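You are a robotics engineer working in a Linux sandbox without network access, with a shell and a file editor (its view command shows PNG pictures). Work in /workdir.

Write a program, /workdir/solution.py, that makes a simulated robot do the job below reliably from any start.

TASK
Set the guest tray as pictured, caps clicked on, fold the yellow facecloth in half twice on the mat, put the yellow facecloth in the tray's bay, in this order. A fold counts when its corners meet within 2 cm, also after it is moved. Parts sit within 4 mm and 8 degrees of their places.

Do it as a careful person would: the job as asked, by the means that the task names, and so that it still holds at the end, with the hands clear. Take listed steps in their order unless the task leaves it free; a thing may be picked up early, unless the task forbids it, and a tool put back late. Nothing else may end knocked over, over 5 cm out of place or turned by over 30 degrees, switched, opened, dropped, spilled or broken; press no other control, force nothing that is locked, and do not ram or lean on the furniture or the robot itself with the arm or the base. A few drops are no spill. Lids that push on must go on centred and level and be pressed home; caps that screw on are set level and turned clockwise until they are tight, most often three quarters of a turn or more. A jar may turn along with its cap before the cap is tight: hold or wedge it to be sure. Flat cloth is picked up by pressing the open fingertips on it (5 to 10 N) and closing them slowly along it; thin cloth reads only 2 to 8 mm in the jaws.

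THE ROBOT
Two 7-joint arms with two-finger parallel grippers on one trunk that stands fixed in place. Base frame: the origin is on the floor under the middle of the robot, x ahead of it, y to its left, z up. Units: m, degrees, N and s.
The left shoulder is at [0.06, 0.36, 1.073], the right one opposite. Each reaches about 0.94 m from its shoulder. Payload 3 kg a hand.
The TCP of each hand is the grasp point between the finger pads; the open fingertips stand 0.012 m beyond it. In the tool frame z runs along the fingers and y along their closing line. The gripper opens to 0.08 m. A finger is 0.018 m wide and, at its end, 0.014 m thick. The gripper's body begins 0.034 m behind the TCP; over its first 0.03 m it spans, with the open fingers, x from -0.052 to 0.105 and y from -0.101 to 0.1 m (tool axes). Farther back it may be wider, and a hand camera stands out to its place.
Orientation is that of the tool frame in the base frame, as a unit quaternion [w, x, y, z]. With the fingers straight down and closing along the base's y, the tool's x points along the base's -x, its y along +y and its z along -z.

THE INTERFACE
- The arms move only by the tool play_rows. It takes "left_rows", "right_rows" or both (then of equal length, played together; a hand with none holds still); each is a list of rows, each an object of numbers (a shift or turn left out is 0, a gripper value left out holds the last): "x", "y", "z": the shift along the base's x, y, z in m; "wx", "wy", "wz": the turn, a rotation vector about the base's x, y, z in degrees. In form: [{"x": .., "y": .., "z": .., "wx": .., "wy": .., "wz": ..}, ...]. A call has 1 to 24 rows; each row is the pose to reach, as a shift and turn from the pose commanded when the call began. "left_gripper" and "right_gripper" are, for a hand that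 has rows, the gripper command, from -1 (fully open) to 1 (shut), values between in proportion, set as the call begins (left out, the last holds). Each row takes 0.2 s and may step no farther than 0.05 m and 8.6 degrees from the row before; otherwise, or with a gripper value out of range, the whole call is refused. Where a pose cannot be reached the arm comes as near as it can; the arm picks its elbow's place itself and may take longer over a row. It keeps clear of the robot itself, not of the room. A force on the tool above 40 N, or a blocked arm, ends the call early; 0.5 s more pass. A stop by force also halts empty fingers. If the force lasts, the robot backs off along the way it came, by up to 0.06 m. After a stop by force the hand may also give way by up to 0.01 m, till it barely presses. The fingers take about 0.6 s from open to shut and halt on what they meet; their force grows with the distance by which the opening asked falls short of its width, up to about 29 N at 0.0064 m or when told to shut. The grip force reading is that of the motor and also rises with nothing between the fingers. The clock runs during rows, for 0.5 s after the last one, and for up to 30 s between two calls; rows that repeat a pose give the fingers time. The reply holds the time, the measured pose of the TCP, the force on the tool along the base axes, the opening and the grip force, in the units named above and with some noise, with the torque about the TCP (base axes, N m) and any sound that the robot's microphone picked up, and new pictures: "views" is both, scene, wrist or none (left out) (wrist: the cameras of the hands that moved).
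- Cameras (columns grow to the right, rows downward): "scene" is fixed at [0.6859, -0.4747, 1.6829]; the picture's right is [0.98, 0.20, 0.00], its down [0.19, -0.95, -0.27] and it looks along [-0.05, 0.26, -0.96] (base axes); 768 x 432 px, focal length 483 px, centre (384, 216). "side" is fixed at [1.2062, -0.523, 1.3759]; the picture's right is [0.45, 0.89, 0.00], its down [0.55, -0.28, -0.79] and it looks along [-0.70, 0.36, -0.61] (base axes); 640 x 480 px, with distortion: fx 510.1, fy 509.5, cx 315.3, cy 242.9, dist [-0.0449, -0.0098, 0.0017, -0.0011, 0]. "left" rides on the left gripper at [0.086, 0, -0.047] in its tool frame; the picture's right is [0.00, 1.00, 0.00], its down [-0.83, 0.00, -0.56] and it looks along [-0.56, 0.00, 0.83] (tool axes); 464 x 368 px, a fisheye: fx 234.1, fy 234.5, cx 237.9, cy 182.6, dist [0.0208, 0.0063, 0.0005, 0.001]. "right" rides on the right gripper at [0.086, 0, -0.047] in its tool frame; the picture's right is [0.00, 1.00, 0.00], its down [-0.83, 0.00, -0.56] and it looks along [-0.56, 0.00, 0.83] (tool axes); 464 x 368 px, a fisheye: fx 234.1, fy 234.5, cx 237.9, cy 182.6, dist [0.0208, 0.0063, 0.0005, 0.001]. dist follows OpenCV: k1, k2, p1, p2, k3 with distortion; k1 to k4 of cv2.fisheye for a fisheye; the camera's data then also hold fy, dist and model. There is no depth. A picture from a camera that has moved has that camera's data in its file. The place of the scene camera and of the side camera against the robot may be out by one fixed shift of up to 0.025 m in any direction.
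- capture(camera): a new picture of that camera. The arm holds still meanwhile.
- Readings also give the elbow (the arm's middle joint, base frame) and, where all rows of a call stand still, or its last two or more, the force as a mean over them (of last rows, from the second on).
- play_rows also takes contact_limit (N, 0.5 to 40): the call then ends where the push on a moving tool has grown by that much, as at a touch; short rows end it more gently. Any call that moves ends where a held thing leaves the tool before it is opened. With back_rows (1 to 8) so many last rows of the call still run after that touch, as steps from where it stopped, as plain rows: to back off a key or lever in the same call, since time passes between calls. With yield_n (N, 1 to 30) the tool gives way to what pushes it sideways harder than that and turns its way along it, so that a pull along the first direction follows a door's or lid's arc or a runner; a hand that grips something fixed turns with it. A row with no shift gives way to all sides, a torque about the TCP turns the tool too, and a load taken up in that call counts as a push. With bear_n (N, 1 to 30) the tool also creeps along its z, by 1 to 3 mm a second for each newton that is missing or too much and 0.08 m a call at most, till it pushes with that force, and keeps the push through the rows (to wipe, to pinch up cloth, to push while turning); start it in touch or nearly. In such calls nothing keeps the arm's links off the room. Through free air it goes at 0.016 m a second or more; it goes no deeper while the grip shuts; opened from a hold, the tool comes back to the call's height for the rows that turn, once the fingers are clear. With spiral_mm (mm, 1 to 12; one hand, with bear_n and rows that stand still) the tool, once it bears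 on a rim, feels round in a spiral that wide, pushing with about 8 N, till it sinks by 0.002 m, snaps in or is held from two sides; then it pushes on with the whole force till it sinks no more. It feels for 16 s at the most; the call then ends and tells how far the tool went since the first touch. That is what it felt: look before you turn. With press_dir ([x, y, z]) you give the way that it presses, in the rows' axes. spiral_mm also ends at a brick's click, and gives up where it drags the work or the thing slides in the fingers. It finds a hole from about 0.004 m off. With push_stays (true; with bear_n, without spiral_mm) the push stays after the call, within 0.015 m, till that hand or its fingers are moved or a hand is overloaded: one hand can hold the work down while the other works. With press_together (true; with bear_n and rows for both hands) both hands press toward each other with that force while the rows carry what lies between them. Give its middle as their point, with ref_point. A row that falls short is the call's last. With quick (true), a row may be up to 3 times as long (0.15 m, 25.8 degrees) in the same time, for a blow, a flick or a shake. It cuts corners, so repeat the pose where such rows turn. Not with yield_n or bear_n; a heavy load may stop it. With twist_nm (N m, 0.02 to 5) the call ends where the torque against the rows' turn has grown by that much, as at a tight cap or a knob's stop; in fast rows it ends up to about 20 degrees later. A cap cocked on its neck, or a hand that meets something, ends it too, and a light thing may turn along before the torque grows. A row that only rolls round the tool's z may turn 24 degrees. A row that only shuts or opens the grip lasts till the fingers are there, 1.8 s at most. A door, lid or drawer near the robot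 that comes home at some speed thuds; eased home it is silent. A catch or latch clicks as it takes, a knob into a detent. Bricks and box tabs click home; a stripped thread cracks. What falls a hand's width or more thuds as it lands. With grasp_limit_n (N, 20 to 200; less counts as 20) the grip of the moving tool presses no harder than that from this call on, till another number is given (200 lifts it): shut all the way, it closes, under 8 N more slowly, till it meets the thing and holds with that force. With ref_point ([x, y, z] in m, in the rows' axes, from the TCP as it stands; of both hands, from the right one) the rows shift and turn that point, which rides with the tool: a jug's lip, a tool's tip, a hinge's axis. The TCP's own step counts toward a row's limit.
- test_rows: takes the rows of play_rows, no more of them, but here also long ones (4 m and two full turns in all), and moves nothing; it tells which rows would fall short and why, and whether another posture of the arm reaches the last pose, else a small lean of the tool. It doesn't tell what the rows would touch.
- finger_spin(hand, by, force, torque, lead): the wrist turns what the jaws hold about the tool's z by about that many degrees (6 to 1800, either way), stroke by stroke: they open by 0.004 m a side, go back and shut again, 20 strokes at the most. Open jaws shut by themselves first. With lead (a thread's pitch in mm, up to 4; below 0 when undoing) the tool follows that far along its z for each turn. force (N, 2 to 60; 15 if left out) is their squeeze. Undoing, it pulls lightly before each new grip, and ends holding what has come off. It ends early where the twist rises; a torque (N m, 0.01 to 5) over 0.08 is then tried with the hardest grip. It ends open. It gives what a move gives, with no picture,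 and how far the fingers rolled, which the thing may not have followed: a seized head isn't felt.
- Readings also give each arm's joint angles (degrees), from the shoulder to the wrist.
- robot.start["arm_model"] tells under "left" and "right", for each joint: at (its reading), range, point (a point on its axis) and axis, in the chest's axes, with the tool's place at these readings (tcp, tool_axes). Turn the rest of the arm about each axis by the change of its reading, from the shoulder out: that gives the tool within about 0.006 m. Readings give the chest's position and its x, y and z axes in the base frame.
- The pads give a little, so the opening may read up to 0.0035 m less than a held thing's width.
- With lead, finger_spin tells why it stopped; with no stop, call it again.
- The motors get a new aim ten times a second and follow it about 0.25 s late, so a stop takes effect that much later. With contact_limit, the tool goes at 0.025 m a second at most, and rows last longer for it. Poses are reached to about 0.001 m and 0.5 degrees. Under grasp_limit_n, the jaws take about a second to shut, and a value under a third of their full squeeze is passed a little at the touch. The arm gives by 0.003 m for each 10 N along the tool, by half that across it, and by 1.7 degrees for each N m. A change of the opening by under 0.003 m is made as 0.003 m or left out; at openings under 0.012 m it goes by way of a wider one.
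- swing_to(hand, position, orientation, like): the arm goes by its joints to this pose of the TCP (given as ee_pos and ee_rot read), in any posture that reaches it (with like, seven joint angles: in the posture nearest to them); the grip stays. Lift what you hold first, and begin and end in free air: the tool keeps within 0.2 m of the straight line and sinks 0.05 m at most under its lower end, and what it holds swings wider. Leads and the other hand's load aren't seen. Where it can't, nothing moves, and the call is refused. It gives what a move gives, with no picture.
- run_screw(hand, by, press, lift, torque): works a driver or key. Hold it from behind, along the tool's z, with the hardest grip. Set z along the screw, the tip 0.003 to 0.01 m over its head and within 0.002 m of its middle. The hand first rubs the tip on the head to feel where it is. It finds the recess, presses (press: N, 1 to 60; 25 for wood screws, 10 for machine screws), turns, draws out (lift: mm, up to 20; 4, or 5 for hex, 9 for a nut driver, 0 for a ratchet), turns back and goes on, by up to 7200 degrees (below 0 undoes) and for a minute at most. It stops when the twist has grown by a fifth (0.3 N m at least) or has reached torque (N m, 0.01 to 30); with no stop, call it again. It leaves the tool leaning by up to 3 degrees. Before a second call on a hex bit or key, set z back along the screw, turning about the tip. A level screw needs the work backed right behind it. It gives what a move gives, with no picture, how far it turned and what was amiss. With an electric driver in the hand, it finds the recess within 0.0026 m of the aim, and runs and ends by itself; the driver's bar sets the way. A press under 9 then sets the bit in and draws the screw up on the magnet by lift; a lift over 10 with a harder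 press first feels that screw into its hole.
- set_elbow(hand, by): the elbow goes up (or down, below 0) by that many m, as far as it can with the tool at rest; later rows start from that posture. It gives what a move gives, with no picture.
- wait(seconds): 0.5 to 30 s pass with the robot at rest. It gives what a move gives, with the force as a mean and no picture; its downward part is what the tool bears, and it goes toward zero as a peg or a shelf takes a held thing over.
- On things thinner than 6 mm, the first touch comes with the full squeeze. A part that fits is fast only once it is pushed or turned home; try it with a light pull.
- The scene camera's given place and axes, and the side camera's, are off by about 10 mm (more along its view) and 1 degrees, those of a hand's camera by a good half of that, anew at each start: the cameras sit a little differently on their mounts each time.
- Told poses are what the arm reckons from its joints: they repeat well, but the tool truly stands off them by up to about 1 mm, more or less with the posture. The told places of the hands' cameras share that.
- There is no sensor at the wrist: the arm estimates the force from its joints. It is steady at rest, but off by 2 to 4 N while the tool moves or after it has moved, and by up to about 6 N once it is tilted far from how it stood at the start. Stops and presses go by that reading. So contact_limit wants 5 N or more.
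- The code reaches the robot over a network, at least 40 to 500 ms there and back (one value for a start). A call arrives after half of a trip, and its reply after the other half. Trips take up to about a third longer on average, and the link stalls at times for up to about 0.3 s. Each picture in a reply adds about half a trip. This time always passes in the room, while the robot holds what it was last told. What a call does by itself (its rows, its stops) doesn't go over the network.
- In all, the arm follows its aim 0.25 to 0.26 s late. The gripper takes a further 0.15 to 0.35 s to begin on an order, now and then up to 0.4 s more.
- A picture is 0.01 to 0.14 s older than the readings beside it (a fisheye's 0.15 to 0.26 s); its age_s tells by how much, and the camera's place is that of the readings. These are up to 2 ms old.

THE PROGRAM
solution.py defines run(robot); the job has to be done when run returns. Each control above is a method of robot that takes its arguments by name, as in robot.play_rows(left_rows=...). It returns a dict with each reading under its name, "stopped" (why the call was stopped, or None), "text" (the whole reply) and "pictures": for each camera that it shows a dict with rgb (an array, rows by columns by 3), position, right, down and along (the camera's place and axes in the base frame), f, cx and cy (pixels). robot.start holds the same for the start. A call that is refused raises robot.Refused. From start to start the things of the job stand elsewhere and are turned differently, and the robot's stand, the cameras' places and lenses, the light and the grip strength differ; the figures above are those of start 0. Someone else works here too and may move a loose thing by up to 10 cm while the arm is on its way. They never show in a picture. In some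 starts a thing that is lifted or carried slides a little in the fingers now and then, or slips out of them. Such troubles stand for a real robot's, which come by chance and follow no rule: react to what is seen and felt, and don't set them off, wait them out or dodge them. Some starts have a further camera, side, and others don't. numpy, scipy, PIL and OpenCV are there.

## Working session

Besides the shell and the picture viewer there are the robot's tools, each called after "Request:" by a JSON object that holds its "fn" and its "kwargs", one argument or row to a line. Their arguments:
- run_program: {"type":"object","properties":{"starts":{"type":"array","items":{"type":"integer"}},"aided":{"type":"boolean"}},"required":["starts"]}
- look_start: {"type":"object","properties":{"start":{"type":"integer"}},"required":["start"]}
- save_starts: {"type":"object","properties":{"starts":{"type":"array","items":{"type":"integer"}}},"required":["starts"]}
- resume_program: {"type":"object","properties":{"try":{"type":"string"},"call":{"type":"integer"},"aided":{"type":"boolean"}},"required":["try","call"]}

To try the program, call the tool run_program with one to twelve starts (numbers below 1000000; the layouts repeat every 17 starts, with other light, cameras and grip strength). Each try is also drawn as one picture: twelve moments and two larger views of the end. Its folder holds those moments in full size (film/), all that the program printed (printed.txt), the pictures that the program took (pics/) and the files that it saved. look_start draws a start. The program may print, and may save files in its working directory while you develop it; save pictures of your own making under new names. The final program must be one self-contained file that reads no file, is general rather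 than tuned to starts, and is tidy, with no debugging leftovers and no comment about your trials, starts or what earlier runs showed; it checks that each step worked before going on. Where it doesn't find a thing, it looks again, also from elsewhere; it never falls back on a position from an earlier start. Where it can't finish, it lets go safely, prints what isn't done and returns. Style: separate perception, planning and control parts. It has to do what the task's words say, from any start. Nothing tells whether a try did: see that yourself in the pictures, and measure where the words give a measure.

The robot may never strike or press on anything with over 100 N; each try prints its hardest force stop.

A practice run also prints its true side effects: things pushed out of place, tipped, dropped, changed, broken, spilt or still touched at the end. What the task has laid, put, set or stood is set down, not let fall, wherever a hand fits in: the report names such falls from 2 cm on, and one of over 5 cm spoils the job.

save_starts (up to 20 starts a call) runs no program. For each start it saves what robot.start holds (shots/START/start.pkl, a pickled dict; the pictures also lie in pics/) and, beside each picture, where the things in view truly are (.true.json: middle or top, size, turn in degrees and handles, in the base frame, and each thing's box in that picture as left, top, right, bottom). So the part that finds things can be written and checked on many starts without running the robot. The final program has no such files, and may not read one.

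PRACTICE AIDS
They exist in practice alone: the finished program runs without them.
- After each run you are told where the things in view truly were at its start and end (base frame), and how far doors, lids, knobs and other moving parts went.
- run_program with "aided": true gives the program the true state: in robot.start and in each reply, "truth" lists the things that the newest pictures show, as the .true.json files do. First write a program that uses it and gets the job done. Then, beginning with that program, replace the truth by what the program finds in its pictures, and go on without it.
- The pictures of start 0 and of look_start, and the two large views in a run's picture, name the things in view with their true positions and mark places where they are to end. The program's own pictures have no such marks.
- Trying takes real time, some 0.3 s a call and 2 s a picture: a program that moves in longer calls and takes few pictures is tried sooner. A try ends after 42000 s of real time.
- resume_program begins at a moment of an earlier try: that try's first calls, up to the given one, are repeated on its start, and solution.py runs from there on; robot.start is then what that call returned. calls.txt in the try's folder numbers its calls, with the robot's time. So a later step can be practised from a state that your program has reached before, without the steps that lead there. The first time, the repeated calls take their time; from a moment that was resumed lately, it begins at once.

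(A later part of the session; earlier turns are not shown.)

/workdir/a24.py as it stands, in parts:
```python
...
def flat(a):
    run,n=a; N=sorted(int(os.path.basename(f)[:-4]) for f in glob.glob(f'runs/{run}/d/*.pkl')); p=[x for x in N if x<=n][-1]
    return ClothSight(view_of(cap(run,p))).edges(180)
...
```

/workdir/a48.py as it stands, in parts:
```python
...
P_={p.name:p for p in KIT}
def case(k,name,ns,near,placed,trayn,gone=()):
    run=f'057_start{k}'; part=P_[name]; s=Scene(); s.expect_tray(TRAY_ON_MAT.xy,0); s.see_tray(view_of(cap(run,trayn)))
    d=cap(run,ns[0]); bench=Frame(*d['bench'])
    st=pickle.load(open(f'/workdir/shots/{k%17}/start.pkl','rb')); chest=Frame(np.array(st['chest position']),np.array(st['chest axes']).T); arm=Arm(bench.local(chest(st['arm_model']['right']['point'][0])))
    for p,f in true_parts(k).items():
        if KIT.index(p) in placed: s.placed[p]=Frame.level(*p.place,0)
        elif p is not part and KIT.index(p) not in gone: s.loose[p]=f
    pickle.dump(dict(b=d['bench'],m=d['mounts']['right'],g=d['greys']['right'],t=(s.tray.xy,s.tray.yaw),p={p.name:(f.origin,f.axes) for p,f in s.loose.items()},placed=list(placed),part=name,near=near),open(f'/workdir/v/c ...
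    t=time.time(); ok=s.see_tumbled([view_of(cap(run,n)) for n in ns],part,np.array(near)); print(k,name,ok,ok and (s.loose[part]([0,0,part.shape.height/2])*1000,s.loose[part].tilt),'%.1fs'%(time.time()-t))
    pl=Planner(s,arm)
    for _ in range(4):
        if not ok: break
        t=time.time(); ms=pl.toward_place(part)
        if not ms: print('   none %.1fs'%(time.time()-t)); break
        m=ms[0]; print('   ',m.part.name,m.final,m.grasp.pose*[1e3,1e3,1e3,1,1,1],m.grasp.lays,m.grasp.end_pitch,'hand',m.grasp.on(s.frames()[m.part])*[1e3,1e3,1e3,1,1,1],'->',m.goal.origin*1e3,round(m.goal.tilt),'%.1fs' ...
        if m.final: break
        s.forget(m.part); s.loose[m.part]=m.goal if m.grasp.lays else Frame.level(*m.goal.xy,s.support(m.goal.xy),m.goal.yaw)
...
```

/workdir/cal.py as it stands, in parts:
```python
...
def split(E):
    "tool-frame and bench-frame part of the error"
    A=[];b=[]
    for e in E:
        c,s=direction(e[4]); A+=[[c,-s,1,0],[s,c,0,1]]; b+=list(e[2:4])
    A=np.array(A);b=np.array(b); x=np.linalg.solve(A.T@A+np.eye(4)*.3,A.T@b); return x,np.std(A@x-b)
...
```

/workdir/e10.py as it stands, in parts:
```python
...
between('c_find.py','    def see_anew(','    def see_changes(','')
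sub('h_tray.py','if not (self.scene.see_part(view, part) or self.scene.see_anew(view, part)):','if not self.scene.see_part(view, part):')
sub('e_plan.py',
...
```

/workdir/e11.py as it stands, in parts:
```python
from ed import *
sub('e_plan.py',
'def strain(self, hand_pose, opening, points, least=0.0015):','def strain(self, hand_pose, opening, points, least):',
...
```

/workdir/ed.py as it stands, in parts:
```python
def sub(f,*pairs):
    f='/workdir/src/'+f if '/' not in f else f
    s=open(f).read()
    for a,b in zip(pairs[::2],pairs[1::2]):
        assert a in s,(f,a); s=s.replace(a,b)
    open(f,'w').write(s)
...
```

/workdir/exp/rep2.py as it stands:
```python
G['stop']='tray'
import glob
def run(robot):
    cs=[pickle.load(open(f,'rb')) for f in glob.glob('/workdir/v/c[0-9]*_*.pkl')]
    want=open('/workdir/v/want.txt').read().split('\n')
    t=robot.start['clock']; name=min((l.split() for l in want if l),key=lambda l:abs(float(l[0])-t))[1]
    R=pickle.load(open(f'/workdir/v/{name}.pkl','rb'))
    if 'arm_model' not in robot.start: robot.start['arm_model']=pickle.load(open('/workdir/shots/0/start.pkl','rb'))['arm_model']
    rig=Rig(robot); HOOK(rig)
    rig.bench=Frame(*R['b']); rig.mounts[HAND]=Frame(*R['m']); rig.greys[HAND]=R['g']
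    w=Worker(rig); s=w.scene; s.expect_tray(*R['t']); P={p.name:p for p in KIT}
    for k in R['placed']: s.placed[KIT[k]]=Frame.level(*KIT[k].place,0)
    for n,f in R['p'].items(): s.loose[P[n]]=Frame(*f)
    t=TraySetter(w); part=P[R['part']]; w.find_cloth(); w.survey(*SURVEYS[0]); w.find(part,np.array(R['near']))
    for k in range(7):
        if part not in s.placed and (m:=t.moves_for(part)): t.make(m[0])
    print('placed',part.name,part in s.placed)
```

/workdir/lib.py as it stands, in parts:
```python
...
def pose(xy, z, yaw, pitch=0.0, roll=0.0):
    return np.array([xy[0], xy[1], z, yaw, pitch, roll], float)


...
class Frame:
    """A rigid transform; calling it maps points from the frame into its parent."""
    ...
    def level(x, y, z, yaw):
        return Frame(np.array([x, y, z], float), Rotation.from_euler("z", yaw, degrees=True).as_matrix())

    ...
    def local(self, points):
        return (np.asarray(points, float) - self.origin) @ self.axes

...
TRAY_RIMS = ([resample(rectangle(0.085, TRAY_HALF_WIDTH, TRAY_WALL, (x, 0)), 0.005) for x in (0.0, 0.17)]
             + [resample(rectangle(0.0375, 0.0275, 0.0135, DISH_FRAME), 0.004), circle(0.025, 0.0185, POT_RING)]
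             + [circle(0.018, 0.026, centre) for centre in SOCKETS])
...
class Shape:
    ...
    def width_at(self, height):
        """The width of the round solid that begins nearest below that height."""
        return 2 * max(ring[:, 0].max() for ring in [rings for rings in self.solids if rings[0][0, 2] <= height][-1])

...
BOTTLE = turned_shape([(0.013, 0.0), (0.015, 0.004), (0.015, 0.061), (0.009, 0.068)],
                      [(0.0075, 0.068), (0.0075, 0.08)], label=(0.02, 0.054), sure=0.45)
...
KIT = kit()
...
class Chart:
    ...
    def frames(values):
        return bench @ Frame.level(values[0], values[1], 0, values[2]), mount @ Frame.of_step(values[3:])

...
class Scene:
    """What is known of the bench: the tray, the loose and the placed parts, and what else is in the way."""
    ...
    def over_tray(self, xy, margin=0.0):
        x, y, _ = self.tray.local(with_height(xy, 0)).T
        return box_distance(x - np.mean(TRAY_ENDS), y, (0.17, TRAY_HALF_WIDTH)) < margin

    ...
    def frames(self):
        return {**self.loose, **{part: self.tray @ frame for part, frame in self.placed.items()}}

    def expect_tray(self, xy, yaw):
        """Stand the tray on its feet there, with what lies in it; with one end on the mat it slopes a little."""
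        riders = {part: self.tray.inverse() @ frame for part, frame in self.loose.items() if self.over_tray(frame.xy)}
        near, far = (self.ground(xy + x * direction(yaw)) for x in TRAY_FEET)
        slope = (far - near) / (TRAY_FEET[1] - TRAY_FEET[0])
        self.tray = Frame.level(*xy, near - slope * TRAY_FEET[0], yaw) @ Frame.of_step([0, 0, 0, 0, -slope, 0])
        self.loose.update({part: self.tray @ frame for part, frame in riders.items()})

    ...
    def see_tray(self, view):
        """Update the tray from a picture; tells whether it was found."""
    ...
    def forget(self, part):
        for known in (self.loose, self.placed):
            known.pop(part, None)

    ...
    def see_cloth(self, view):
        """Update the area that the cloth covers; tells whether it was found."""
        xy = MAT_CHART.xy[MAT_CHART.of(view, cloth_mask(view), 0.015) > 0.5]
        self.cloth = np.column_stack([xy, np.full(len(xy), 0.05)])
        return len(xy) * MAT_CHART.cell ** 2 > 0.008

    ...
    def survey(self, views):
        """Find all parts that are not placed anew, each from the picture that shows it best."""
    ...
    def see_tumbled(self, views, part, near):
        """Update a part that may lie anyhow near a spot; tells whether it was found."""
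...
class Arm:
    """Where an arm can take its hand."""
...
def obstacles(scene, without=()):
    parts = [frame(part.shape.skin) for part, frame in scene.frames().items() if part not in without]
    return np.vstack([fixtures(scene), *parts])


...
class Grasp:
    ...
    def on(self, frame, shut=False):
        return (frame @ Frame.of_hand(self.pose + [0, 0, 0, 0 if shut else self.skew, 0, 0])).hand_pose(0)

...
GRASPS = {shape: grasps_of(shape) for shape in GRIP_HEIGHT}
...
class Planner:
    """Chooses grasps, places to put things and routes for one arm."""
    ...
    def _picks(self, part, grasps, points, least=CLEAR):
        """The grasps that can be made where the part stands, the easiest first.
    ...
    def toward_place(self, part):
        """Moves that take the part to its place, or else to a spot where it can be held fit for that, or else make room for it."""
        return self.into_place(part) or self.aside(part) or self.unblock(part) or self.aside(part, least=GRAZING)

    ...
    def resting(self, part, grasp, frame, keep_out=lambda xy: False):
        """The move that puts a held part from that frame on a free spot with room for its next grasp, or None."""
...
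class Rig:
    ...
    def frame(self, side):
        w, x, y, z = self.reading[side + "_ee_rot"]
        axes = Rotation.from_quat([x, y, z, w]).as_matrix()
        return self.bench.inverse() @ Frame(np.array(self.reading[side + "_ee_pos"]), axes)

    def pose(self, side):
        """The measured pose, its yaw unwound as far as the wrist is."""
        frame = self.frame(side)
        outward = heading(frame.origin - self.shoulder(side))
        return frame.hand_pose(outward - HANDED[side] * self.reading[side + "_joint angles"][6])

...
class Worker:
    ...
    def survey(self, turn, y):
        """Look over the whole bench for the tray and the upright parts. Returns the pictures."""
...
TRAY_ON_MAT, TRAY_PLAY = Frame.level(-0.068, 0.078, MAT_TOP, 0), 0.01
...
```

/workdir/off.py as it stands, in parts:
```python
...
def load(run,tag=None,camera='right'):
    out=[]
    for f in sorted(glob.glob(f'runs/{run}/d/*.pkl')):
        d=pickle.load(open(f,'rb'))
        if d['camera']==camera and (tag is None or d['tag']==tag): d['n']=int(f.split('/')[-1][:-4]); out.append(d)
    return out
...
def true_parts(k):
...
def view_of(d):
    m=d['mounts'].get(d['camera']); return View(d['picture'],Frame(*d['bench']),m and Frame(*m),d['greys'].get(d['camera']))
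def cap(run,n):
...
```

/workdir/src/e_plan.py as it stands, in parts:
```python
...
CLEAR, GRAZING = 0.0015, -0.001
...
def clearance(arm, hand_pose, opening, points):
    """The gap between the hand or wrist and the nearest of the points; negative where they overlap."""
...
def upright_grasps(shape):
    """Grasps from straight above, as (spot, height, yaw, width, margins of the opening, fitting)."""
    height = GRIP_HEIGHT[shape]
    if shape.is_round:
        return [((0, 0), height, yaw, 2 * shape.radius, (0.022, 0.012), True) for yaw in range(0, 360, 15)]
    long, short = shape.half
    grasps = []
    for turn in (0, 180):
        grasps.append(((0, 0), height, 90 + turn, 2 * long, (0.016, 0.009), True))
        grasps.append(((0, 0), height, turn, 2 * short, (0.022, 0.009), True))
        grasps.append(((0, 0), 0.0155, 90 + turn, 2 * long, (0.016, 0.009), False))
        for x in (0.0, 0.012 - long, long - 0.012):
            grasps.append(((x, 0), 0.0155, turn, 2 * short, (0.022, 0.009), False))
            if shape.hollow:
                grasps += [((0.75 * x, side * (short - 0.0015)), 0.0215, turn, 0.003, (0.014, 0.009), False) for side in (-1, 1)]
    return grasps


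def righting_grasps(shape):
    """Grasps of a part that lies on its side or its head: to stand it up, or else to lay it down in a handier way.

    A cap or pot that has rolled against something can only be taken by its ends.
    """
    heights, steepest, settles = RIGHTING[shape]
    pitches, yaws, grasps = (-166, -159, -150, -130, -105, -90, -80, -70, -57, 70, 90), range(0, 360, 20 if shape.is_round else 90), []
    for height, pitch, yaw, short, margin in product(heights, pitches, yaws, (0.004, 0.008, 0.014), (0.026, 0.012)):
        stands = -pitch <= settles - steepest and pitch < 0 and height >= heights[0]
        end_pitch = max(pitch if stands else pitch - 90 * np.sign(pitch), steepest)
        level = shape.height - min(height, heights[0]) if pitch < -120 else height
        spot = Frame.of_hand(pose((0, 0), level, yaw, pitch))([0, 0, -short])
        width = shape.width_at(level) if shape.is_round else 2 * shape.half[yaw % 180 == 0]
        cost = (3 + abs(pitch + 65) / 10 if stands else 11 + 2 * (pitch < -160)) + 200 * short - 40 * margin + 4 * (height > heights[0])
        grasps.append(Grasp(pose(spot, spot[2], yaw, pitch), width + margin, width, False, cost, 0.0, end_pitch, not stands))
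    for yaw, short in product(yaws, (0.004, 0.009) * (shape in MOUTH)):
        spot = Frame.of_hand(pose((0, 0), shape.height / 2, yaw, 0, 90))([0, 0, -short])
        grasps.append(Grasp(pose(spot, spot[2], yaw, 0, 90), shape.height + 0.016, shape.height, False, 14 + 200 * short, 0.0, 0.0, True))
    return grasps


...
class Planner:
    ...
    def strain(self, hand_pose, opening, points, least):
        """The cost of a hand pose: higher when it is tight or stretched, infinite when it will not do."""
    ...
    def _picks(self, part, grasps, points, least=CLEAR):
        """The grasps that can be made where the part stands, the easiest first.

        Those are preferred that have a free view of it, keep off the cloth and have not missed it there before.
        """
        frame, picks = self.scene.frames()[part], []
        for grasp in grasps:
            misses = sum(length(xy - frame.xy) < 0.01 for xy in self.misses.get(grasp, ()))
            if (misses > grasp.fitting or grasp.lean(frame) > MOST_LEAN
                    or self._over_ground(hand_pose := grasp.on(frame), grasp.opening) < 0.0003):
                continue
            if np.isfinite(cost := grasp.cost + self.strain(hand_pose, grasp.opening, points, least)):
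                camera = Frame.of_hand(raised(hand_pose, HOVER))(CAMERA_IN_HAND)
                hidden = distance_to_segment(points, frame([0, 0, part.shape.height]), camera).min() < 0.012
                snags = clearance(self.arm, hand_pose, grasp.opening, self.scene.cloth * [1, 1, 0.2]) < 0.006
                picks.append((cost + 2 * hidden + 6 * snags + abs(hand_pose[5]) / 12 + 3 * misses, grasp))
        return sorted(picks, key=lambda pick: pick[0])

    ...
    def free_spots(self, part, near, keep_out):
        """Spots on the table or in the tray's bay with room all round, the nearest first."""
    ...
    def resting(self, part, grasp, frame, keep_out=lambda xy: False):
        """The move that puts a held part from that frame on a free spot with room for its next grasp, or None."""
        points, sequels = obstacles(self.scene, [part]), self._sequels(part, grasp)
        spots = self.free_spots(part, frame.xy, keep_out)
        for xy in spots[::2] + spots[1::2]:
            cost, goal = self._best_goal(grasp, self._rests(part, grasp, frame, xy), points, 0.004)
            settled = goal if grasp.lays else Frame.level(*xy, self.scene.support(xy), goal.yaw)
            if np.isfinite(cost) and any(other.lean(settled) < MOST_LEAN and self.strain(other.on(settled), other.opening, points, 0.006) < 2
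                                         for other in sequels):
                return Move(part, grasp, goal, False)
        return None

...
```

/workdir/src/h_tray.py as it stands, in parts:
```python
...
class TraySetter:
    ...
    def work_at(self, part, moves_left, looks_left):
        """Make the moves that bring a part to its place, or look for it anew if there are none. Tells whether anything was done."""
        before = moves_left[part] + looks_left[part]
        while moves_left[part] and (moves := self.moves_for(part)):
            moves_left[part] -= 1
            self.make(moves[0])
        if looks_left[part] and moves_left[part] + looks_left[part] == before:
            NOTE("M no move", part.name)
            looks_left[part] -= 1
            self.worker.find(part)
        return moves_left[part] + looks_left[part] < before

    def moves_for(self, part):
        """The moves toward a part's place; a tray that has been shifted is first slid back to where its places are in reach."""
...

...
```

Request:
{"fn": "resume_program", "kwargs": {
  "try": "057_start28",
  "call": 304,
  "aided": true
}}

```text
start 28: the program ran to its end; ended at 1041 s after 156 calls; force stops 0; side effects: none; picture: runs/061_start28/film.png
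truly, at the start (base frame, m): soap dish middle [0.851, -0.456, 0.749], turned -37.0 degrees; soap rest middle [0.797, -0.507, 0.746], turned -47.0 degrees; guest soap middle [0.683, -0.457, 0.749], turned 61.0 degrees; cotton pot middle [0.756, -0.42, 0.763], turned -57.0 degrees; pot lid middle [0.637, -0.38, 0.749], turned -47.0 degrees; shampoo bottle middle [0.665, -0.256, 0.78], turned -45.0 degrees; lotion bottle middle [0.798, -0.611, 0.78], turned 15.0 degrees; shower gel bottle middle [0.569, -0.34, 0.78], turned -176.0 degrees; bath oil bottle middle [0.629, -0.209, 0.78], turned -49.0 degrees; bottle cap middle [0.716, -0.359, 0.748], turned -64.0 degrees; bottle cap middle [0.603, -0.293, 0.748], turned -65.0 degrees; bottle cap middle [0.513, -0.286, 0.748], turned 51.0 degrees; bottle cap middle [0.7, -0.286, 0.748], turned 129.0 degrees; yellow facecloth middle [0.555, -0.036, 0.767], its own corners [[0.457, -0.011, 0.753], [0.535, -0.047, 0.746], [0.598, -0.161, 0.779], [0.483, 0.015, 0.757]], 27% lying open; mat top [0.531, -0.056, 0.743], turned -45.0 degrees; tray's bay top [0.778, -0.19, 0.748], turned -45.0 degrees
truly, at the end (base frame, m): soap dish middle [0.616, -0.053, 0.759], turned -42.0 degrees; soap rest middle [0.655, -0.117, 0.762], turned -42.0 degrees; guest soap middle [0.683, -0.457, 0.749], turned 61.0 degrees; cotton pot middle [0.756, -0.42, 0.763], turned -57.0 degrees; pot lid middle [0.637, -0.38, 0.749], turned -47.0 degrees; shampoo bottle middle [0.656, 0.03, 0.79], turned -37.0 degrees; lotion bottle middle [0.688, 0.003, 0.79], turned 121.0 degrees; shower gel bottle middle [0.718, -0.024, 0.789], turned -83.0 degrees; bath oil bottle middle [0.748, -0.052, 0.789], turned 29.0 degrees; bottle cap middle [0.657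, 0.03, 0.827], turned -128.0 degrees; bottle cap middle [0.688, 0.003, 0.826], turned 3.0 degrees; bottle cap middle [0.718, -0.024, 0.826], turned 98.0 degrees; bottle cap middle [0.868, -0.146, 0.752], turned 61.0 degrees; yellow facecloth middle [0.436, -0.104, 0.766], its own corners [[0.345, -0.091, 0.77], [0.408, -0.122, 0.746], [0.432, -0.211, 0.778], [0.381, -0.046, 0.749]], 25% lying open; mat top [0.531, -0.056, 0.743], turned -45.0 degrees; tray's bay top [0.542, 0.066, 0.751], turned -42.0 degrees
placed soap rest False
```

```bash
cd /workdir; for r in 058_start19 060_start25 061_start28; do echo == $r; grep "^> M\|^> move\|^> drop\|^> CHECK tum\|^> CHECK seen" runs/$r/log.txt | cut -c1-150 | head -32; done
```

```text
== 058_start19
> M tumbled pink bottle 0.9700 [0.251 0.096 0.015] 90
> CHECK tumbled pink bottle err mm [0.1 1.  0.2] yaw 89.4 tilt est 90.4 true 90
> move pink bottle False [  -0.0039    0.        0.034   180.     -105.        0.    ] 0.0560 [0.2876 0.0718]
> CHECK seen pink bottle err mm [-0.2  1.   0.2] yaw 89.4 tilt est 90.4 true 90
> M tumbled pink bottle 0.9500 [0.289 0.072 0.015] 90
> CHECK tumbled pink bottle err mm [ 0.5  0.3 -0.1] yaw -89.4 tilt est 90.0 true 90
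> move pink bottle False [-0.004  0.     0.055  0.    90.     0.   ] 0.0560 [-0.0293  0.0028]
> CHECK seen pink bottle err mm [ 0.5  0.7 -0.1] yaw -89.7 tilt est 90.0 true 90
> M tumbled pink bottle 0.6400 [-0.023  0.009  0.019] 89
> CHECK tumbled pink bottle err mm [ 5.2  2.5 -5.2] yaw -89.8 tilt est 88.6 true 90
> move pink bottle False [ -0.0075   0.       0.0577 180.     -70.       0.    ] 0.0560 [-0.0638  0.077 ]
> moved teal cap 1.0000 [ 0.1872 -0.1834] [ 0.1922 -0.1905]
> M tumbled pink bottle 0.7000 [-0.023  0.009  0.02 ] 88
> CHECK tumbled pink bottle err mm [ 4.5  2.1 -4.3] yaw -89.1 tilt est 88.4 true 90
> move pink bottle False [ -0.0075   0.       0.0577 180.     -70.       0.    ] 0.0560 [-0.0638  0.077 ]
> M tumbled pink bottle 0.6500 [-0.024  0.009  0.02 ] 89
> CHECK tumbled pink bottle err mm [ 4.3  2.1 -4.3] yaw -89.1 tilt est 88.6 true 90
> move pink bottle False [ -0.0075   0.       0.0577 180.     -70.       0.    ] 0.0560 [-0.0638  0.077 ]
> M tumbled pink bottle 0.6900 [-0.023  0.01   0.018] 87
> CHECK tumbled pink bottle err mm [ 5.2  2.5 -5.2] yaw -88.5 tilt est 87.4 true 90
> move pink bottle False [ -0.0075   0.       0.0577 180.     -70.       0.    ] 0.0560 [-0.0638  0.077 ]
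> M tumbled pink bottle 0.6500 [-0.029  0.004  0.029] 96
> CHECK tumbled pink bottle err mm [ 1.7 -0.  -0.3] yaw 85.3 tilt est 95.6 true 90
> move teal bottle False [ 0.     0.     0.055 90.     0.     0.   ] 0.0520 [ 0.26  -0.038]
> CHECK seen teal bottle err mm [ 0.3 -0.  -0.7] yaw -89.0 tilt est 0.6 true 0
== 060_start25
> M tumbled pot lid 0.9800 [ 0.26  -0.011  0.02 ] 179
> CHECK tumbled pot lid err mm [-0.4 -0.9 -0. ] yaw -38.4 tilt est 180.0 true 180
> move pot lid False [  -0.0013    0.0005    0.0033  160.     -159.        0.    ] 0.0620 [ 0.2973 -0.0599]
> CHECK seen pot lid err mm [-0.6 -0.2 -0. ] yaw -36.8 tilt est 180.0 true 180
> M tumbled pot lid 1.0000 [ 0.26  -0.011  0.02 ] 179
> CHECK tumbled pot lid err mm [-0.6 -0.7 -0. ] yaw -87.1 tilt est 180.0 true 180
> move pot lid False [  -0.0007    0.0012    0.0033  120.     -159.        0.    ] 0.0620 [ 0.2973 -0.0599]
> CHECK seen pot lid err mm [-0.6 -0.5 -0. ] yaw -84.2 tilt est 180.0 true 180
> M tumbled pot lid 0.9900 [ 0.261 -0.011  0.02 ] 177
> CHECK tumbled pot lid err mm [-0.2 -0.7 -0. ] yaw 58.5 tilt est 180.0 true 180
> move pot lid False [  -0.0002   -0.0014    0.0033  260.     -159.        0.    ] 0.0620 [ 0.2973 -0.0599]
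> CHECK seen pot lid err mm [-0.4 -0.5 -0. ] yaw 54.1 tilt est 180.0 true 180
> M tumbled pot lid 0.6400 [ 0.26  -0.011  0.02 ] 179
> M tumbled pot lid 0.0000 [-0.106  0.062  0.001] 0
> M tumbled pot lid 1.0000 [ 0.26 -0.01  0.02] 179
> CHECK tumbled pot lid err mm [-0.2 -0.6 -0. ] yaw 32.8 tilt est 180.0 true 180
> move pot lid False [   0.0007    0.0012    0.0033   60.     -159.        0.    ] 0.0620 [ 0.2973 -0.0599]
> CHECK seen pot lid err mm [-0.2 -0.2 -0. ] yaw 33.9 tilt est 180.0 true 180
> M tumbled pot lid 0.9700 [ 0.261 -0.011  0.019] 176
> CHECK tumbled pot lid err mm [ 0.1 -0.6 -0. ] yaw 34.8 tilt est 180.0 true 180
> move pot lid False [  -0.0007   -0.0012    0.0033  240.     -159.        0.    ] 0.0620 [ 0.2973 -0.0599]
> CHECK seen pot lid err mm [-0.2 -0.2 -0. ] yaw 43.3 tilt est nan true 180
> move pot lid False [  -0.0007   -0.0012    0.0033  240.     -159.        0.    ] 0.0620 [ 0.2973 -0.0599]
> CHECK seen pot lid err mm [-0.2 -0.2 -0. ] yaw 45.3 tilt est nan true 180
> M tumbled pot lid 1.0000 [ 0.26  -0.011  0.02 ] 179
> CHECK tumbled pot lid err mm [-0.2 -0.8 -0. ] yaw -41.1 tilt est 180.0 true 180
> move pot lid False [  -0.0011    0.0009    0.0033  140.     -159.        0.    ] 0.0620 [ 0.2973 -0.0599]
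> CHECK seen pot lid err mm [-0.4 -0.4 -0. ] yaw -40.5 tilt est 180.0 true 180
> M tumbled pot lid 0.9900 [ 0.261 -0.011  0.02 ] 178
> CHECK tumbled pot lid err mm [ 0.3 -0.2 -0. ] yaw -60.8 tilt est 180.0 true 180
== 061_start28
> M tumbled soap rest 0.9100 [0.14  0.038 0.016] 18
> CHECK tumbled soap rest err mm [-1.7 -0.4  0. ] yaw 0.8 tilt est 18.0 true 19
> move soap rest False [  0.       0.       0.0155 180.       0.       0.    ] 0.0640 [ 0.2   -0.078]
> CHECK seen soap rest err mm [-2.1  0.4  0. ] yaw 0.1 tilt est 18.0 true 19
> M tumbled soap rest 0.8700 [0.139 0.041 0.016] 21
> CHECK tumbled soap rest err mm [-1.   0.3 -0.5] yaw -0.2 tilt est 21.1 true 19
> move soap rest False [  0.       0.       0.0185 180.       0.       0.    ] 0.0640 [ 0.2   -0.078]
> CHECK seen soap rest err mm [-2.2  1.5 -0.5] yaw -1.1 tilt est 21.1 true 19
> M tumbled soap rest 0.8300 [0.138 0.044 0.018] 19
> CHECK tumbled soap rest err mm [-2.   0.2  1.9] yaw -0.0 tilt est 18.8 true 19
> move soap rest False [ 0.      0.      0.0185 90.      0.      0.    ] 0.0780 [ 0.2   -0.078]
> CHECK seen soap rest err mm [-0.2 -2.6  1.9] yaw 0.9 tilt est 18.8 true 19
> M tumbled soap rest 0.9200 [0.131 0.044 0.016] 19
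> CHECK tumbled soap rest err mm [-1.9  0.   0. ] yaw 0.5 tilt est 18.7 true 19
> move soap rest False [  0.       0.       0.0185   0.     -15.       0.    ] 0.0720 [ 0.2   -0.078]
> CHECK seen soap rest err mm [-1.2  0.6  0. ] yaw 0.4 tilt est 18.7 true 19
> M tumbled soap rest 0.9300 [0.13  0.047 0.017] 19
> CHECK tumbled soap rest err mm [-0.7  0.6  0.5] yaw 0.1 tilt est 18.8 true 19
> move soap rest False [ 0.      0.      0.0155 90.      0.      0.    ] 0.0710 [ 0.2   -0.078]
> CHECK seen soap rest err mm [-0.6 -0.6  0.5] yaw 0.5 tilt est 18.8 true 19
> M tumbled soap rest 0.8400 [0.13  0.047 0.018] 18
> CHECK tumbled soap rest err mm [-1.2  0.5  1.6] yaw 0.0 tilt est 18.3 true 19
> move soap rest False [ 0.      0.      0.0185 90.      0.      0.    ] 0.0710 [ 0.2   -0.078]
> CHECK seen soap rest err mm [-0.5 -1.3  1.6] yaw 1.0 tilt est 18.3 true 19
> M tumbled soap rest 0.9600 [0.129 0.047 0.017] 18
> CHECK tumbled soap rest err mm [-1.8  0.6  0.7] yaw 0.1 tilt est 17.6 true 19
```

```bash
cd /workdir && for r in 060_start25 061_start28; do echo == $r; grep -v "miss r" runs/$r/log.txt | grep -A4 "CHECK seen" | cut -c1-170 | head -36; done; ./py - <<'E'
import glob
for r in ('058_start19','060_start25','061_start28'): print(r,sorted(int(f.split('/')[-1][:3]) for f in glob.glob(f'/workdir/runs/{r}/pics/*.png')))
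E
```

```text
== 060_start25
> CHECK seen pot lid err mm [-0.6 -0.2 -0. ] yaw -36.8 tilt est 180.0 true 180
 #25 n=1 t=783.9  r [0.6756, -0.0764, 0.8349] F[-0.3, 1.7, -0.7] w62.0 g0  
 #26 n=5 t=787.8 {'contact_limit': 10} r [0.6759, -0.0767, 0.7549] F[-0.9, 1.6, -0.5] w62.0 g0  
 #27 n=5 t=790.0 {'right_gripper': 1.0} r [0.6759, -0.0767, 0.755] F[-0.8, 1.5, -0.6] w44.9 g20  
 #28 n=1 t=790.9  r [0.6758, -0.0767, 0.755] F[-0.9, 1.5, -0.6] w44.9 g20  
--
> CHECK seen pot lid err mm [-0.6 -0.5 -0. ] yaw -84.2 tilt est 180.0 true 180
 #43 n=1 t=824.7  r [0.6756, -0.0766, 0.8345] F[-0.7, 0.5, -1.6] w61.6 g0  
 #44 n=4 t=828.7 {'contact_limit': 10} r [0.6758, -0.0765, 0.7546] F[-0.8, 0.3, 0.2] w61.6 g0  
 #45 n=5 t=830.8 {'right_gripper': 1.0} r [0.6756, -0.0765, 0.7546] F[-0.9, 0.6, 0.0] w44.9 g20  
 #46 n=1 t=831.8  r [0.6756, -0.0765, 0.7546] F[-1.1, 0.6, 0.0] w44.9 g20  
--
> CHECK seen pot lid err mm [-0.4 -0.5 -0. ] yaw 54.1 tilt est 180.0 true 180
 #61 n=1 t=865.1  r [0.6758, -0.0767, 0.8345] F[-1.4, 0.7, -0.8] w62.0 g0  
 #62 n=4 t=869.1 {'contact_limit': 10} r [0.6757, -0.0762, 0.7549] F[-0.5, 0.2, 0.6] w62.0 g0  
 #63 n=5 t=871.2 {'right_gripper': 1.0} r [0.6759, -0.0763, 0.7549] F[-0.6, 0.2, 0.5] w44.9 g20  
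 #64 n=1 t=872.2  r [0.6759, -0.0763, 0.7549] F[-0.6, 0.1, 0.5] w44.9 g20  
--
> CHECK seen pot lid err mm [-0.2 -0.2 -0. ] yaw 33.9 tilt est 180.0 true 180
 #103 n=4 t=963.6 {'contact_limit': 10} r [0.6758, -0.0761, 0.7545] F[-0.5, 1.3, 1.8] w62.0 g0  
 #104 n=5 t=965.8 {'right_gripper': 1.0} r [0.6758, -0.0762, 0.7545] F[-0.3, 1.7, -0.2] w44.9 g20  
 #105 n=1 t=966.7  r [0.6758, -0.0762, 0.7545] F[-0.4, 1.7, -0.3] w44.9 g20  
 #106 n=5 t=968.7 {'right_gripper': -0.55} r [0.6758, -0.0762, 0.7545] F[-0.2, 1.6, 0.0] w62.0 g0  
--
> CHECK seen pot lid err mm [-0.2 -0.2 -0. ] yaw 43.3 tilt est nan true 180
> move pot lid False [  -0.0007   -0.0012    0.0033  240.     -159.        0.    ] 0.0620 [ 0.2973 -0.0599]
 #120 n=3 t=1001.0 {'right_gripper': -0.55} r [0.6763, -0.0759, 0.8345] F[-0.1, 0.4, 0.4] w62.0 g0  
 #121 capture right move pot lid
> CHECK seen pot lid err mm [-0.2 -0.2 -0. ] yaw 45.3 tilt est nan true 180
 #122 n=1 t=1002.5  r [0.676, -0.0757, 0.8344] F[0.4, 0.4, 0.8] w62.0 g0  
 #123 n=4 t=1006.5 {'contact_limit': 10} r [0.6759, -0.0757, 0.7547] F[-1.0, 2.3, 1.4] w61.6 g0  
 #124 n=5 t=1008.7 {'right_gripper': 1.0} r [0.676, -0.0765, 0.7545] F[-0.1, 1.1, -0.3] w44.5 g19  
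 #125 n=1 t=1009.7  r [0.676, -0.0765, 0.7545] F[-0.2, 1.2, -0.4] w44.5 g20  
--
> CHECK seen pot lid err mm [-0.4 -0.4 -0. ] yaw -40.5 tilt est 180.0 true 180
 #140 n=4 t=1046.8 {'contact_limit': 10} r [0.6764, -0.0756, 0.7546] F[-3.2, 0.8, 2.2] w61.2 g0  
== 061_start28
> CHECK seen soap rest err mm [-2.1  0.4  0. ] yaw 0.1 tilt est 18.0 true 19
 #58 n=4 t=803.9 {'contact_limit': 10} r [0.6528, -0.1314, 0.7708] F[-1.3, 0.5, 0.7] w64.0 g0  
 #59 n=5 t=810.4 {'right_gripper': 1.0} r [0.6524, -0.1323, 0.7698] F[-2.1, -2.2, -1.4] w48.4 g34  
 #60 n=1 t=811.3  r [0.6524, -0.1323, 0.7698] F[-2.1, -2.3, -1.3] w48.4 g34  
 #61 n=5 t=813.5 {'right_gripper': -0.6} r [0.6526, -0.1314, 0.7709] F[-0.8, 0.6, -0.9] w63.4 g0  
--
> CHECK seen soap rest err mm [-2.2  1.5 -0.5] yaw -1.1 tilt est 21.1 true 19
 #75 n=1 t=845.0  r [0.6538, -0.1292, 0.8529] F[-1.9, -0.6, 0.1] w63.4 g0  
 #76 n=4 t=849.0 {'contact_limit': 10} r [0.6541, -0.1287, 0.7732] F[0.0, -0.4, 1.7] w63.4 g0  
 #77 n=5 t=855.6 {'right_gripper': 1.0} r [0.6536, -0.13, 0.7723] F[-2.1, -1.8, 1.0] w47.9 g34  
 #78 n=1 t=856.5  r [0.6536, -0.13, 0.7723] F[-2.0, -1.7, 0.9] w47.9 g34  
--
> CHECK seen soap rest err mm [-0.2 -2.6  1.9] yaw 0.9 tilt est 18.8 true 19
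 #92 n=1 t=886.1  r [0.6559, -0.1301, 0.8551] F[-1.0, -0.1, -0.4] w80.0 g0  
 #93 n=4 t=890.4 {'contact_limit': 10} r [0.6562, -0.1299, 0.7795] F[-1.2, -1.1, 1.2] w80.0 g0 STOP stopped in row 4 (right hand): the force on the tool changed by as muc
 #94 n=5 t=892.9 {'right_gripper': 1.0} r [0.6561, -0.1299, 0.7793] F[-1.1, 0.8, 0.2] w0.0 g26  
 #95 n=1 t=893.8  r [0.6561, -0.1299, 0.7793] F[-1.1, 0.6, 0.2] w0.0 g27  
--
> CHECK seen soap rest err mm [-1.2  0.6  0. ] yaw 0.4 tilt est 18.7 true 19
 #109 n=5 t=926.4 {'contact_limit': 10} r [0.6511, -0.1214, 0.7738] F[-1.3, -1.1, 0.5] w72.0 g0  
 #110 n=5 t=933.0 {'right_gripper': 1.0} r [0.6492, -0.1216, 0.7736] F[-4.5, -1.7, -0.4] w52.0 g34  
 #111 n=1 t=934.0  r [0.6491, -0.1215, 0.7736] F[-5.5, -1.6, -0.2] w51.9 g34  
 #112 n=5 t=936.1 {'right_gripper': -0.8} r [0.6507, -0.121, 0.7739] F[-0.4, 0.1, -0.3] w71.8 g0  
--
> CHECK seen soap rest err mm [-0.6 -0.6  0.5] yaw 0.5 tilt est 18.8 true 19
 #127 n=4 t=974.0 {'contact_limit': 10} r [0.652, -0.1195, 0.7805] F[-0.6, 0.5, 2.3] w71.1 g1 STOP stopped in row 4 (right hand): the force on the tool changed by as much
 #128 n=5 t=975.8  r [0.6517, -0.1198, 0.8599] F[0.3, 1.7, -0.8] w70.9 g0  
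 #129 n=16 t=979.8 {'right_gripper': -1.0} r [0.6349, -0.1217, 0.9526] F[-0.5, 1.2, -1.0] w80.0 g0  
 #130 n=16 t=983.7 {'right_gripper': -1.0} r [0.614, -0.1237, 0.9522] F[-0.1, -0.7, 0.1] w80.0 g0  
--
> CHECK seen soap rest err mm [-0.5 -1.3  1.6] yaw 1.0 tilt est 18.3 true 19
 #143 n=4 t=1012.2 {'contact_limit': 10} r [0.6518, -0.1205, 0.7802] F[0.0, 0.3, 1.2] w70.9 g0 STOP stopped in row 4 (right hand): the force on the tool changed by as muc
 #144 n=5 t=1015.1 {'right_gripper': 1.0} r [0.6517, -0.1204, 0.7803] F[0.2, 0.6, 0.9] w0.0 g26  
 #145 n=1 t=1016.0  r [0.6517, -0.1205, 0.7803] F[0.2, 0.6, 0.8] w0.0 g26  
 #146 n=5 t=1018.4 {'right_gripper': -0.775} r [0.6517, -0.1205, 0.7803] F[0.2, 0.6, 0.9] w70.5 g0  
058_start19 [252, 255, 257, 259, 262, 264, 266, 269, 271, 273, 276, 279, 289, 291, 293, 295, 297, 308, 312, 314, 316, 319, 324, 326, 328, 330, 332, 338, 340, 342, 344, 346, 352, 354, 356, 358, 360, 365, 367, 369, 372, 374]
060_start25 [376, 379, 381, 383, 385, 387, 389, 391, 394, 396, 398, 401, 410, 413, 415, 417, 420, 429, 431, 434, 436, 439, 448, 450, 452, 455, 458, 460, 462, 465, 467, 469, 471, 473, 475, 478, 480, 483, 491, 493, 495, 497, 501, 503, 512, 514, 516, 518, 521, 530, 532, 534, 536]
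061_start28 [350, 353, 355, 357, 359, 362, 364, 367, 369, 371, 373, 385, 396, 408, 410, 418, 420, 423, 425, 428, 437, 439, 442, 444, 446, 455, 457, 459, 461, 464, 473, 475, 477, 479, 482, 488, 490, 495, 497, 499, 508, 510, 512, 514]
```

```bash
cd /workdir && grep -n "capture\|^> move\|^> M" runs/058_start19/log.txt | head -30 | cut -c1-90; cat > a50.py <<'E'
from a48 import *
run='058_start19'; k=19; part=P_['pink bottle']
ns=sorted(int(f.split('/')[-1][:3]) for f in glob.glob(f'runs/{run}/d/*.pkl')); print(ns)
V=[view_of(cap(run,n)) for n in ns[:17]]
s=Scene(); s.expect_tray(TRAY_ON_MAT.xy,0); s.placed[KIT[0]]=Frame.level(*KIT[0].place,0)
for p,f in true_parts(k).items():
    if KIT.index(p)>1: s.loose[p]=f
s.see_cloth(V[0]); s.see_tray(V[1]); s.survey(V[1:5]); s.see_tray(V[5]); s.forget(part)
d=cap(run,ns[0]); bench=Frame(*d['bench']); st=pickle.load(open(f'/workdir/shots/{k%17}/start.pkl','rb')); chest=Frame(np.array(st['chest position']),np.array(st['chest axes']).T); arm=Arm(bench.local(chest(st['arm_model']['right']['point'][0])))
print(arm.shoulder,len(s.clutter),{p.name:(f.xy*1000).round() for p,f in s.loose.items()})
pl=Planner(s,arm)
for vs in (V[7:10],V[12:15]):
    s.forget(part); print(s.see_tumbled(vs,part,np.array([.28,.05])),s.loose[part].origin*1e3,s.loose[part].axes[:,2])
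    pts=obstacles(s,[part]); picks=pl._picks(part,GRASPS[BOTTLE],pts)
    print(len(picks),[(round(c,1),g.lays) for c,g in picks[:10]],[(round(c,1),g.pose[3:5],g.on(s.loose[part])[3:]) for c,g in picks if not g.lays][:4])
    for c,g in [p for p in picks if not p[1].lays][:4]: print(pl.resting(part,g,s.loose[part]) is not None)
    print([(m.part.name,m.grasp.lays,m.goal.origin*1e3) for m in pl.toward_place(part)])
E
./py a50.py
```

```text
5: #3 capture right 
8: #5 capture right 
11: #7 capture right 
14: #9 capture right 
17: #11 capture right 
21: #13 capture right tray share 0.7065
28: #16 capture right tray share 0.7841
32: #18 capture right seek pink bottle
35: #20 capture right seek pink bottle
38: #22 capture right seek pink bottle
39:> M tumbled pink bottle 0.9700 [0.251 0.096 0.015] 90
41:> move pink bottle False [  -0.0039    0.        0.034   180.     -105.        0.    ] 
46: #25 capture right move pink bottle
64: #34 capture right move pink bottle
68: #36 capture right seek pink bottle
71: #38 capture right seek pink bottle
74: #40 capture right seek pink bottle
75:> M tumbled pink bottle 0.9500 [0.289 0.072 0.015] 90
77:> move pink bottle False [-0.004  0.     0.055  0.    90.     0.   ] 0.0560 [-0.0293  0
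80: #42 capture right move pink bottle
100: #52 capture right move pink bottle
107: #56 capture right seek pink bottle
110: #58 capture right seek pink bottle
113: #60 capture right seek pink bottle
114:> M tumbled pink bottle 0.6400 [-0.023  0.009  0.019] 89
116:> move pink bottle False [ -0.0075   0.       0.0577 180.     -70.       0.    ] 0.056
119: #62 capture right move pink bottle
120:> moved teal cap 1.0000 [ 0.1872 -0.1834] [ 0.1922 -0.1905]
128: #67 capture right moved teal cap
132: #69 capture right seek pink bottle
[3, 5, 7, 9, 11, 13, 16, 18, 20, 22, 25, 34, 36, 38, 40, 42, 52, 56, 58, 60, 62, 67, 69, 71, 73, 75, 80, 82, 84, 86, 88, 93, 95, 97, 99, 101, 106, 108, 110, 112, 114]
[-0.36 -0.2   0.33] 1672 {'cream bottle': array([330., -50.]), 'orange bottle': array([194., -45.]), 'teal cap': array([ 187., -183.]), 'pink cap': array([ 281., -177.]), 'cream cap': array([ 215., -111.]), 'orange cap': array([ 266., -121.]), 'soap dish': array([518., -47.]), 'soap rest': array([ 509., -166.]), 'soap': array([ 430., -126.]), 'cotton pot': array([417., -53.]), 'pot lid': array([ 341., -168.])}
True [250.98  96.11  15.49] [ 0.57 -0.82 -0.01]
26 [(np.float64(14.4), True), (np.float64(14.4), True), (np.float64(14.6), True), (np.float64(14.9), True), (np.float64(15.0), True), (np.float64(15.1), True), (np.float64(15.2), True), (np.float64(15.3), True), (np.float64(15.7), True), (np.float64(15.8), True)] []
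[('pink bottle', True, array([287.59,  71.85,  15.06])), ('pink bottle', True, array([285.31,  86.63,  15.  ])), ('pink bottle', True, array([-157.15,  106.77,   25.85])), ('pink bottle', True, array([-44.55,  15.76,  25.39]))]
True [288.86  72.34  14.92] [ 0.95  0.3  -0.  ]
79 [(np.float64(9.6), False), (np.float64(10.2), False), (np.float64(11.1), True), (np.float64(11.1), True), (np.float64(11.6), True), (np.float64(11.6), True), (np.float64(11.7), True), (np.float64(11.7), True), (np.float64(11.8), True), (np.float64(11.9), True)] [(np.float64(9.6), array([180., -90.]), array([-162.3 ,    0.01,    0.  ])), (np.float64(10.2), array([180., -90.]), array([-162.3 ,    0.01,    0.  ])), (np.float64(13.2), array([200., -90.]), array([-162.3 ,    0.01,  -20.  ])), (np.float64(13.8), array([200., -90.]), array([-162.3 ,    0.01,  -20.  ]))]
False
False
True
True
[('pink bottle', True, array([-29.34,   2.77,  25.39])), ('pink bottle', True, array([-44.55,  15.76,  25.39]))]
```

```bash
cd /workdir && cat > e12.py <<'E'
from ed import *
sub('e_plan.py',
'width = shape.width_at(level) if shape.is_round else','width = shape.width_at(level) if shape is BOTTLE else',
'''        grasps.append(((0, 0), 0.0155, 90 + turn, 2 * long, (0.016, 0.009), False))
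''','''        for y, z in ((0.0, 0.0155), (0.009 - short, height), (short - 0.009, height)):
            grasps.append(((0, y), z, 90 + turn, 2 * long, (0.016, 0.009), False))
''',
'''            if np.isfinite(cost := grasp.cost + self.strain(hand_pose, grasp.opening, points, least)):
''','''            cost = grasp.cost + self.strain(hand_pose, grasp.opening, points, least)
            if np.isfinite(cost) and clearance(self.arm, hand_pose, grasp.width, rims) > GRAZING:
''',
'''        frame, picks = self.scene.frames()[part], []
''','''        frame, rims, picks = self.scene.frames()[part], self.scene.tray(np.vstack(TRAY_RIMS)), []
''',
'"""The grasps that can be made where the part stands, the easiest first.','"""The grasps that can be made where the part stands and do not shut on the tray, the easiest first.',
'''        spots = self.free_spots(part, frame.xy, keep_out)
''','''        spots = self.free_spots(part, frame.xy, lambda xy: keep_out(xy) or (grasp.lays and self.scene.over_tray(xy, part.shape.height)))
''')
sub('h_tray.py','''        while moves_left[part] and (moves := self.moves_for(part)):
            moves_left[part] -= 1
''','''        while moves_left[part] > 0 and (moves := self.moves_for(part)):
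            moves_left[part] -= 4 if moves[0].grasp.lays else 1
''')
E
python e12.py && python build.py && ./py a48.py && ./py a50.py | tail -1 && python build.py exp/rep2.py
```

```text
19 pink bottle True (array([273.69,  63.05,  15.3 ]), 90.50634596503892) 0.9s
    pink bottle False [ -4.   0.  18. 180. -90.   0.] True 0 hand [261.24  81.15  19.49 124.54   0.51   0.  ] -> [262.8  56.7  15. ] 90 1.9s
    cream bottle False [ 0.  0. 55. 60.  0.  0.] False None hand [331. -50.  55.  57.  -0.   0.] -> [340. -98.   0.] 0 3.8s
    pink bottle False [ -4.   0.  55. 180. -90.   0.] False -80 hand [ 315.36   72.89   19.   -162.88   -0.      0.  ] -> [355.77 -14.32   2.26] 10 2.5s
    pink bottle True [  0.   0.  55. 105.   0.   0.] False None hand [355.77 -14.32  55.    64.    -0.     0.  ] -> [ 77.42 129.54   8.86] 1 0.2s
20 soap True (array([305.07, -57.52,  25.26]), 90.23716901306608) 0.5s
    soap False [ -4.   0.   9. 180. -90.   0.] False -55 hand [305.08 -57.53  29.26 155.44   0.24  -0.13] -> [278.14 -37.7   18.43] 35 0.3s
    soap True [ 0.   0.  18.5 90.   0.   0. ] False None hand [278.14 -37.7   18.5   80.77  -0.     0.  ] -> [66.1  38.78 25.03] 1 0.0s
25 pot lid True (array([260.02, -10.6 ,   9.  ]), 180.0) 0.5s
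    pot lid False [  -1.1    -0.92    3.27  220.   -159.      0.  ] True -69 hand [260.18 -12.03  14.73  96.79  21.    -0.  ] -> [297.32 -59.87  39.93] 90 0.7s
    pot lid False [ -2.88  -2.42  12.37 220.   -70.     0.  ] False -70 hand [ 307.47  -52.8    43.69 -145.14   20.      0.  ] -> [303.08 -55.85  29.87] 0 0.4s
    pot lid True [ 0.  0. 17. 75.  0.  0.] False None hand [303.08 -55.85  17.    69.86  -0.     0.  ] -> [147.04  38.39  47.19] 1 0.2s
28 orange cap True (array([301.64, 174.69,  12.85]), 85.08480011331395) 0.3s
   none 0.3s
28 soap rest True (array([137.79,  15.47,  21.56]), 16.444675082098954) 0.4s
    soap rest False [  0.   12.   18.5  90.  -15.    0. ] False None hand [137.77  23.44  36.95  72.3    0.75   4.78] -> [200. -98.   0.] 0 0.9s
    soap rest True [ 0.   0.  18.5 90.   0.   0. ] False None hand [200.  -98.   18.5  90.   -0.    0. ] -> [61.17 34.45 13.03] 1 0.0s
28 soap rest True (array([141.25,  34.94,  23.2 ]), 19.224419280225916) 0.4s
    soap rest False [  0.   12.   18.5  90.  -15.    0. ] False None hand [141.21  42.16  38.95  91.43   4.22   0.54] -> [280.  42.   0.] 0 0.6s
    soap rest True [ 0.   0.  18.5 90.   0.   0. ] False None hand [ 280.    42.    18.5 -180.    -0.     0. ] -> [61.17 34.45 13.03] 1 0.0s
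[('cream bottle', False, array([360., -98.,   0.])), ('cream bottle', False, array([360., -98.,   0.])), ('cream bottle', False, array([360., -98.,   0.])), ('cream bottle', False, array([360., -98.,   0.]))]
```

Request:
{"fn": "resume_program", "kwargs": {
  "try": "057_start25",
  "call": 328,
  "aided": true
}}

```text
start 25: the program ran to its end; ended at 860 s after 59 calls; force stops 0; side effects: none; picture: runs/062_start25/film.png
truly, at the start (base frame, m): soap dish middle [0.907, -0.134, 0.749], turned -1.0 degrees; soap rest middle [0.908, -0.224, 0.746], turned -84.0 degrees; guest soap middle [0.831, -0.225, 0.749], turned 119.0 degrees; cotton pot middle [0.804, -0.12, 0.763], turned 24.0 degrees; pot lid middle [0.732, -0.173, 0.749], turned 171.0 degrees; shampoo bottle middle [0.645, -0.113, 0.78], turned 8.0 degrees; lotion bottle middle [0.742, -0.108, 0.78], turned 13.0 degrees; shower gel bottle middle [0.741, -0.242, 0.78], turned -7.0 degrees; bath oil bottle middle [0.595, -0.103, 0.78], turned 1.0 degrees; bottle cap middle [0.583, -0.243, 0.748], turned 132.0 degrees; bottle cap middle [0.668, -0.178, 0.748], turned -15.0 degrees; bottle cap middle [0.584, -0.17, 0.748], turned 151.0 degrees; bottle cap middle [0.67, -0.232, 0.748], turned -81.0 degrees; yellow facecloth middle [0.386, -0.041, 0.765], its own corners [[0.3, -0.092, 0.752], [0.378, -0.061, 0.746], [0.521, -0.095, 0.764], [0.295, -0.06, 0.759]], 31% lying open; mat top [0.415, -0.064, 0.743], turned 0.0 degrees; tray's bay top [0.685, 0.016, 0.748], turned 0.0 degrees
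truly, at the end (base frame, m): soap dish middle [0.48, -0.027, 0.759], turned 0.0 degrees; soap rest middle [0.481, -0.027, 0.76], turned 0.0 degrees; guest soap middle [0.48, -0.028, 0.775], turned 179.0 degrees; cotton pot middle [0.563, -0.026, 0.772], turned 55.0 degrees; pot lid middle [0.563, -0.026, 0.797], turned -146.0 degrees; shampoo bottle middle [0.455, 0.064, 0.79], turned -117.0 degrees; lotion bottle middle [0.496, 0.063, 0.789], turned -17.0 degrees; shower gel bottle middle [0.537, 0.064, 0.789], turned -68.0 degrees; bath oil bottle middle [0.578, 0.064, 0.789], turned -88.0 degrees; bottle cap middle [0.456, 0.064, 0.827], turned -150.0 degrees; bottle cap middle [0.497, 0.063, 0.826], turned -30.0 degrees; bottle cap middle [0.538, 0.064, 0.826], turned 122.0 degrees; bottle cap middle [0.578, 0.064, 0.826], turned -113.0 degrees; yellow facecloth middle [0.372, -0.164, 0.766], its own corners [[0.283, -0.208, 0.759], [0.368, -0.193, 0.745], [0.495, -0.194, 0.746], [0.284, -0.166, 0.748]], 25% lying open; mat top [0.415, -0.064, 0.743], turned 0.0 degrees; tray's bay top [0.346, 0.013, 0.751], turned 0.0 degrees
placed pot lid True
```

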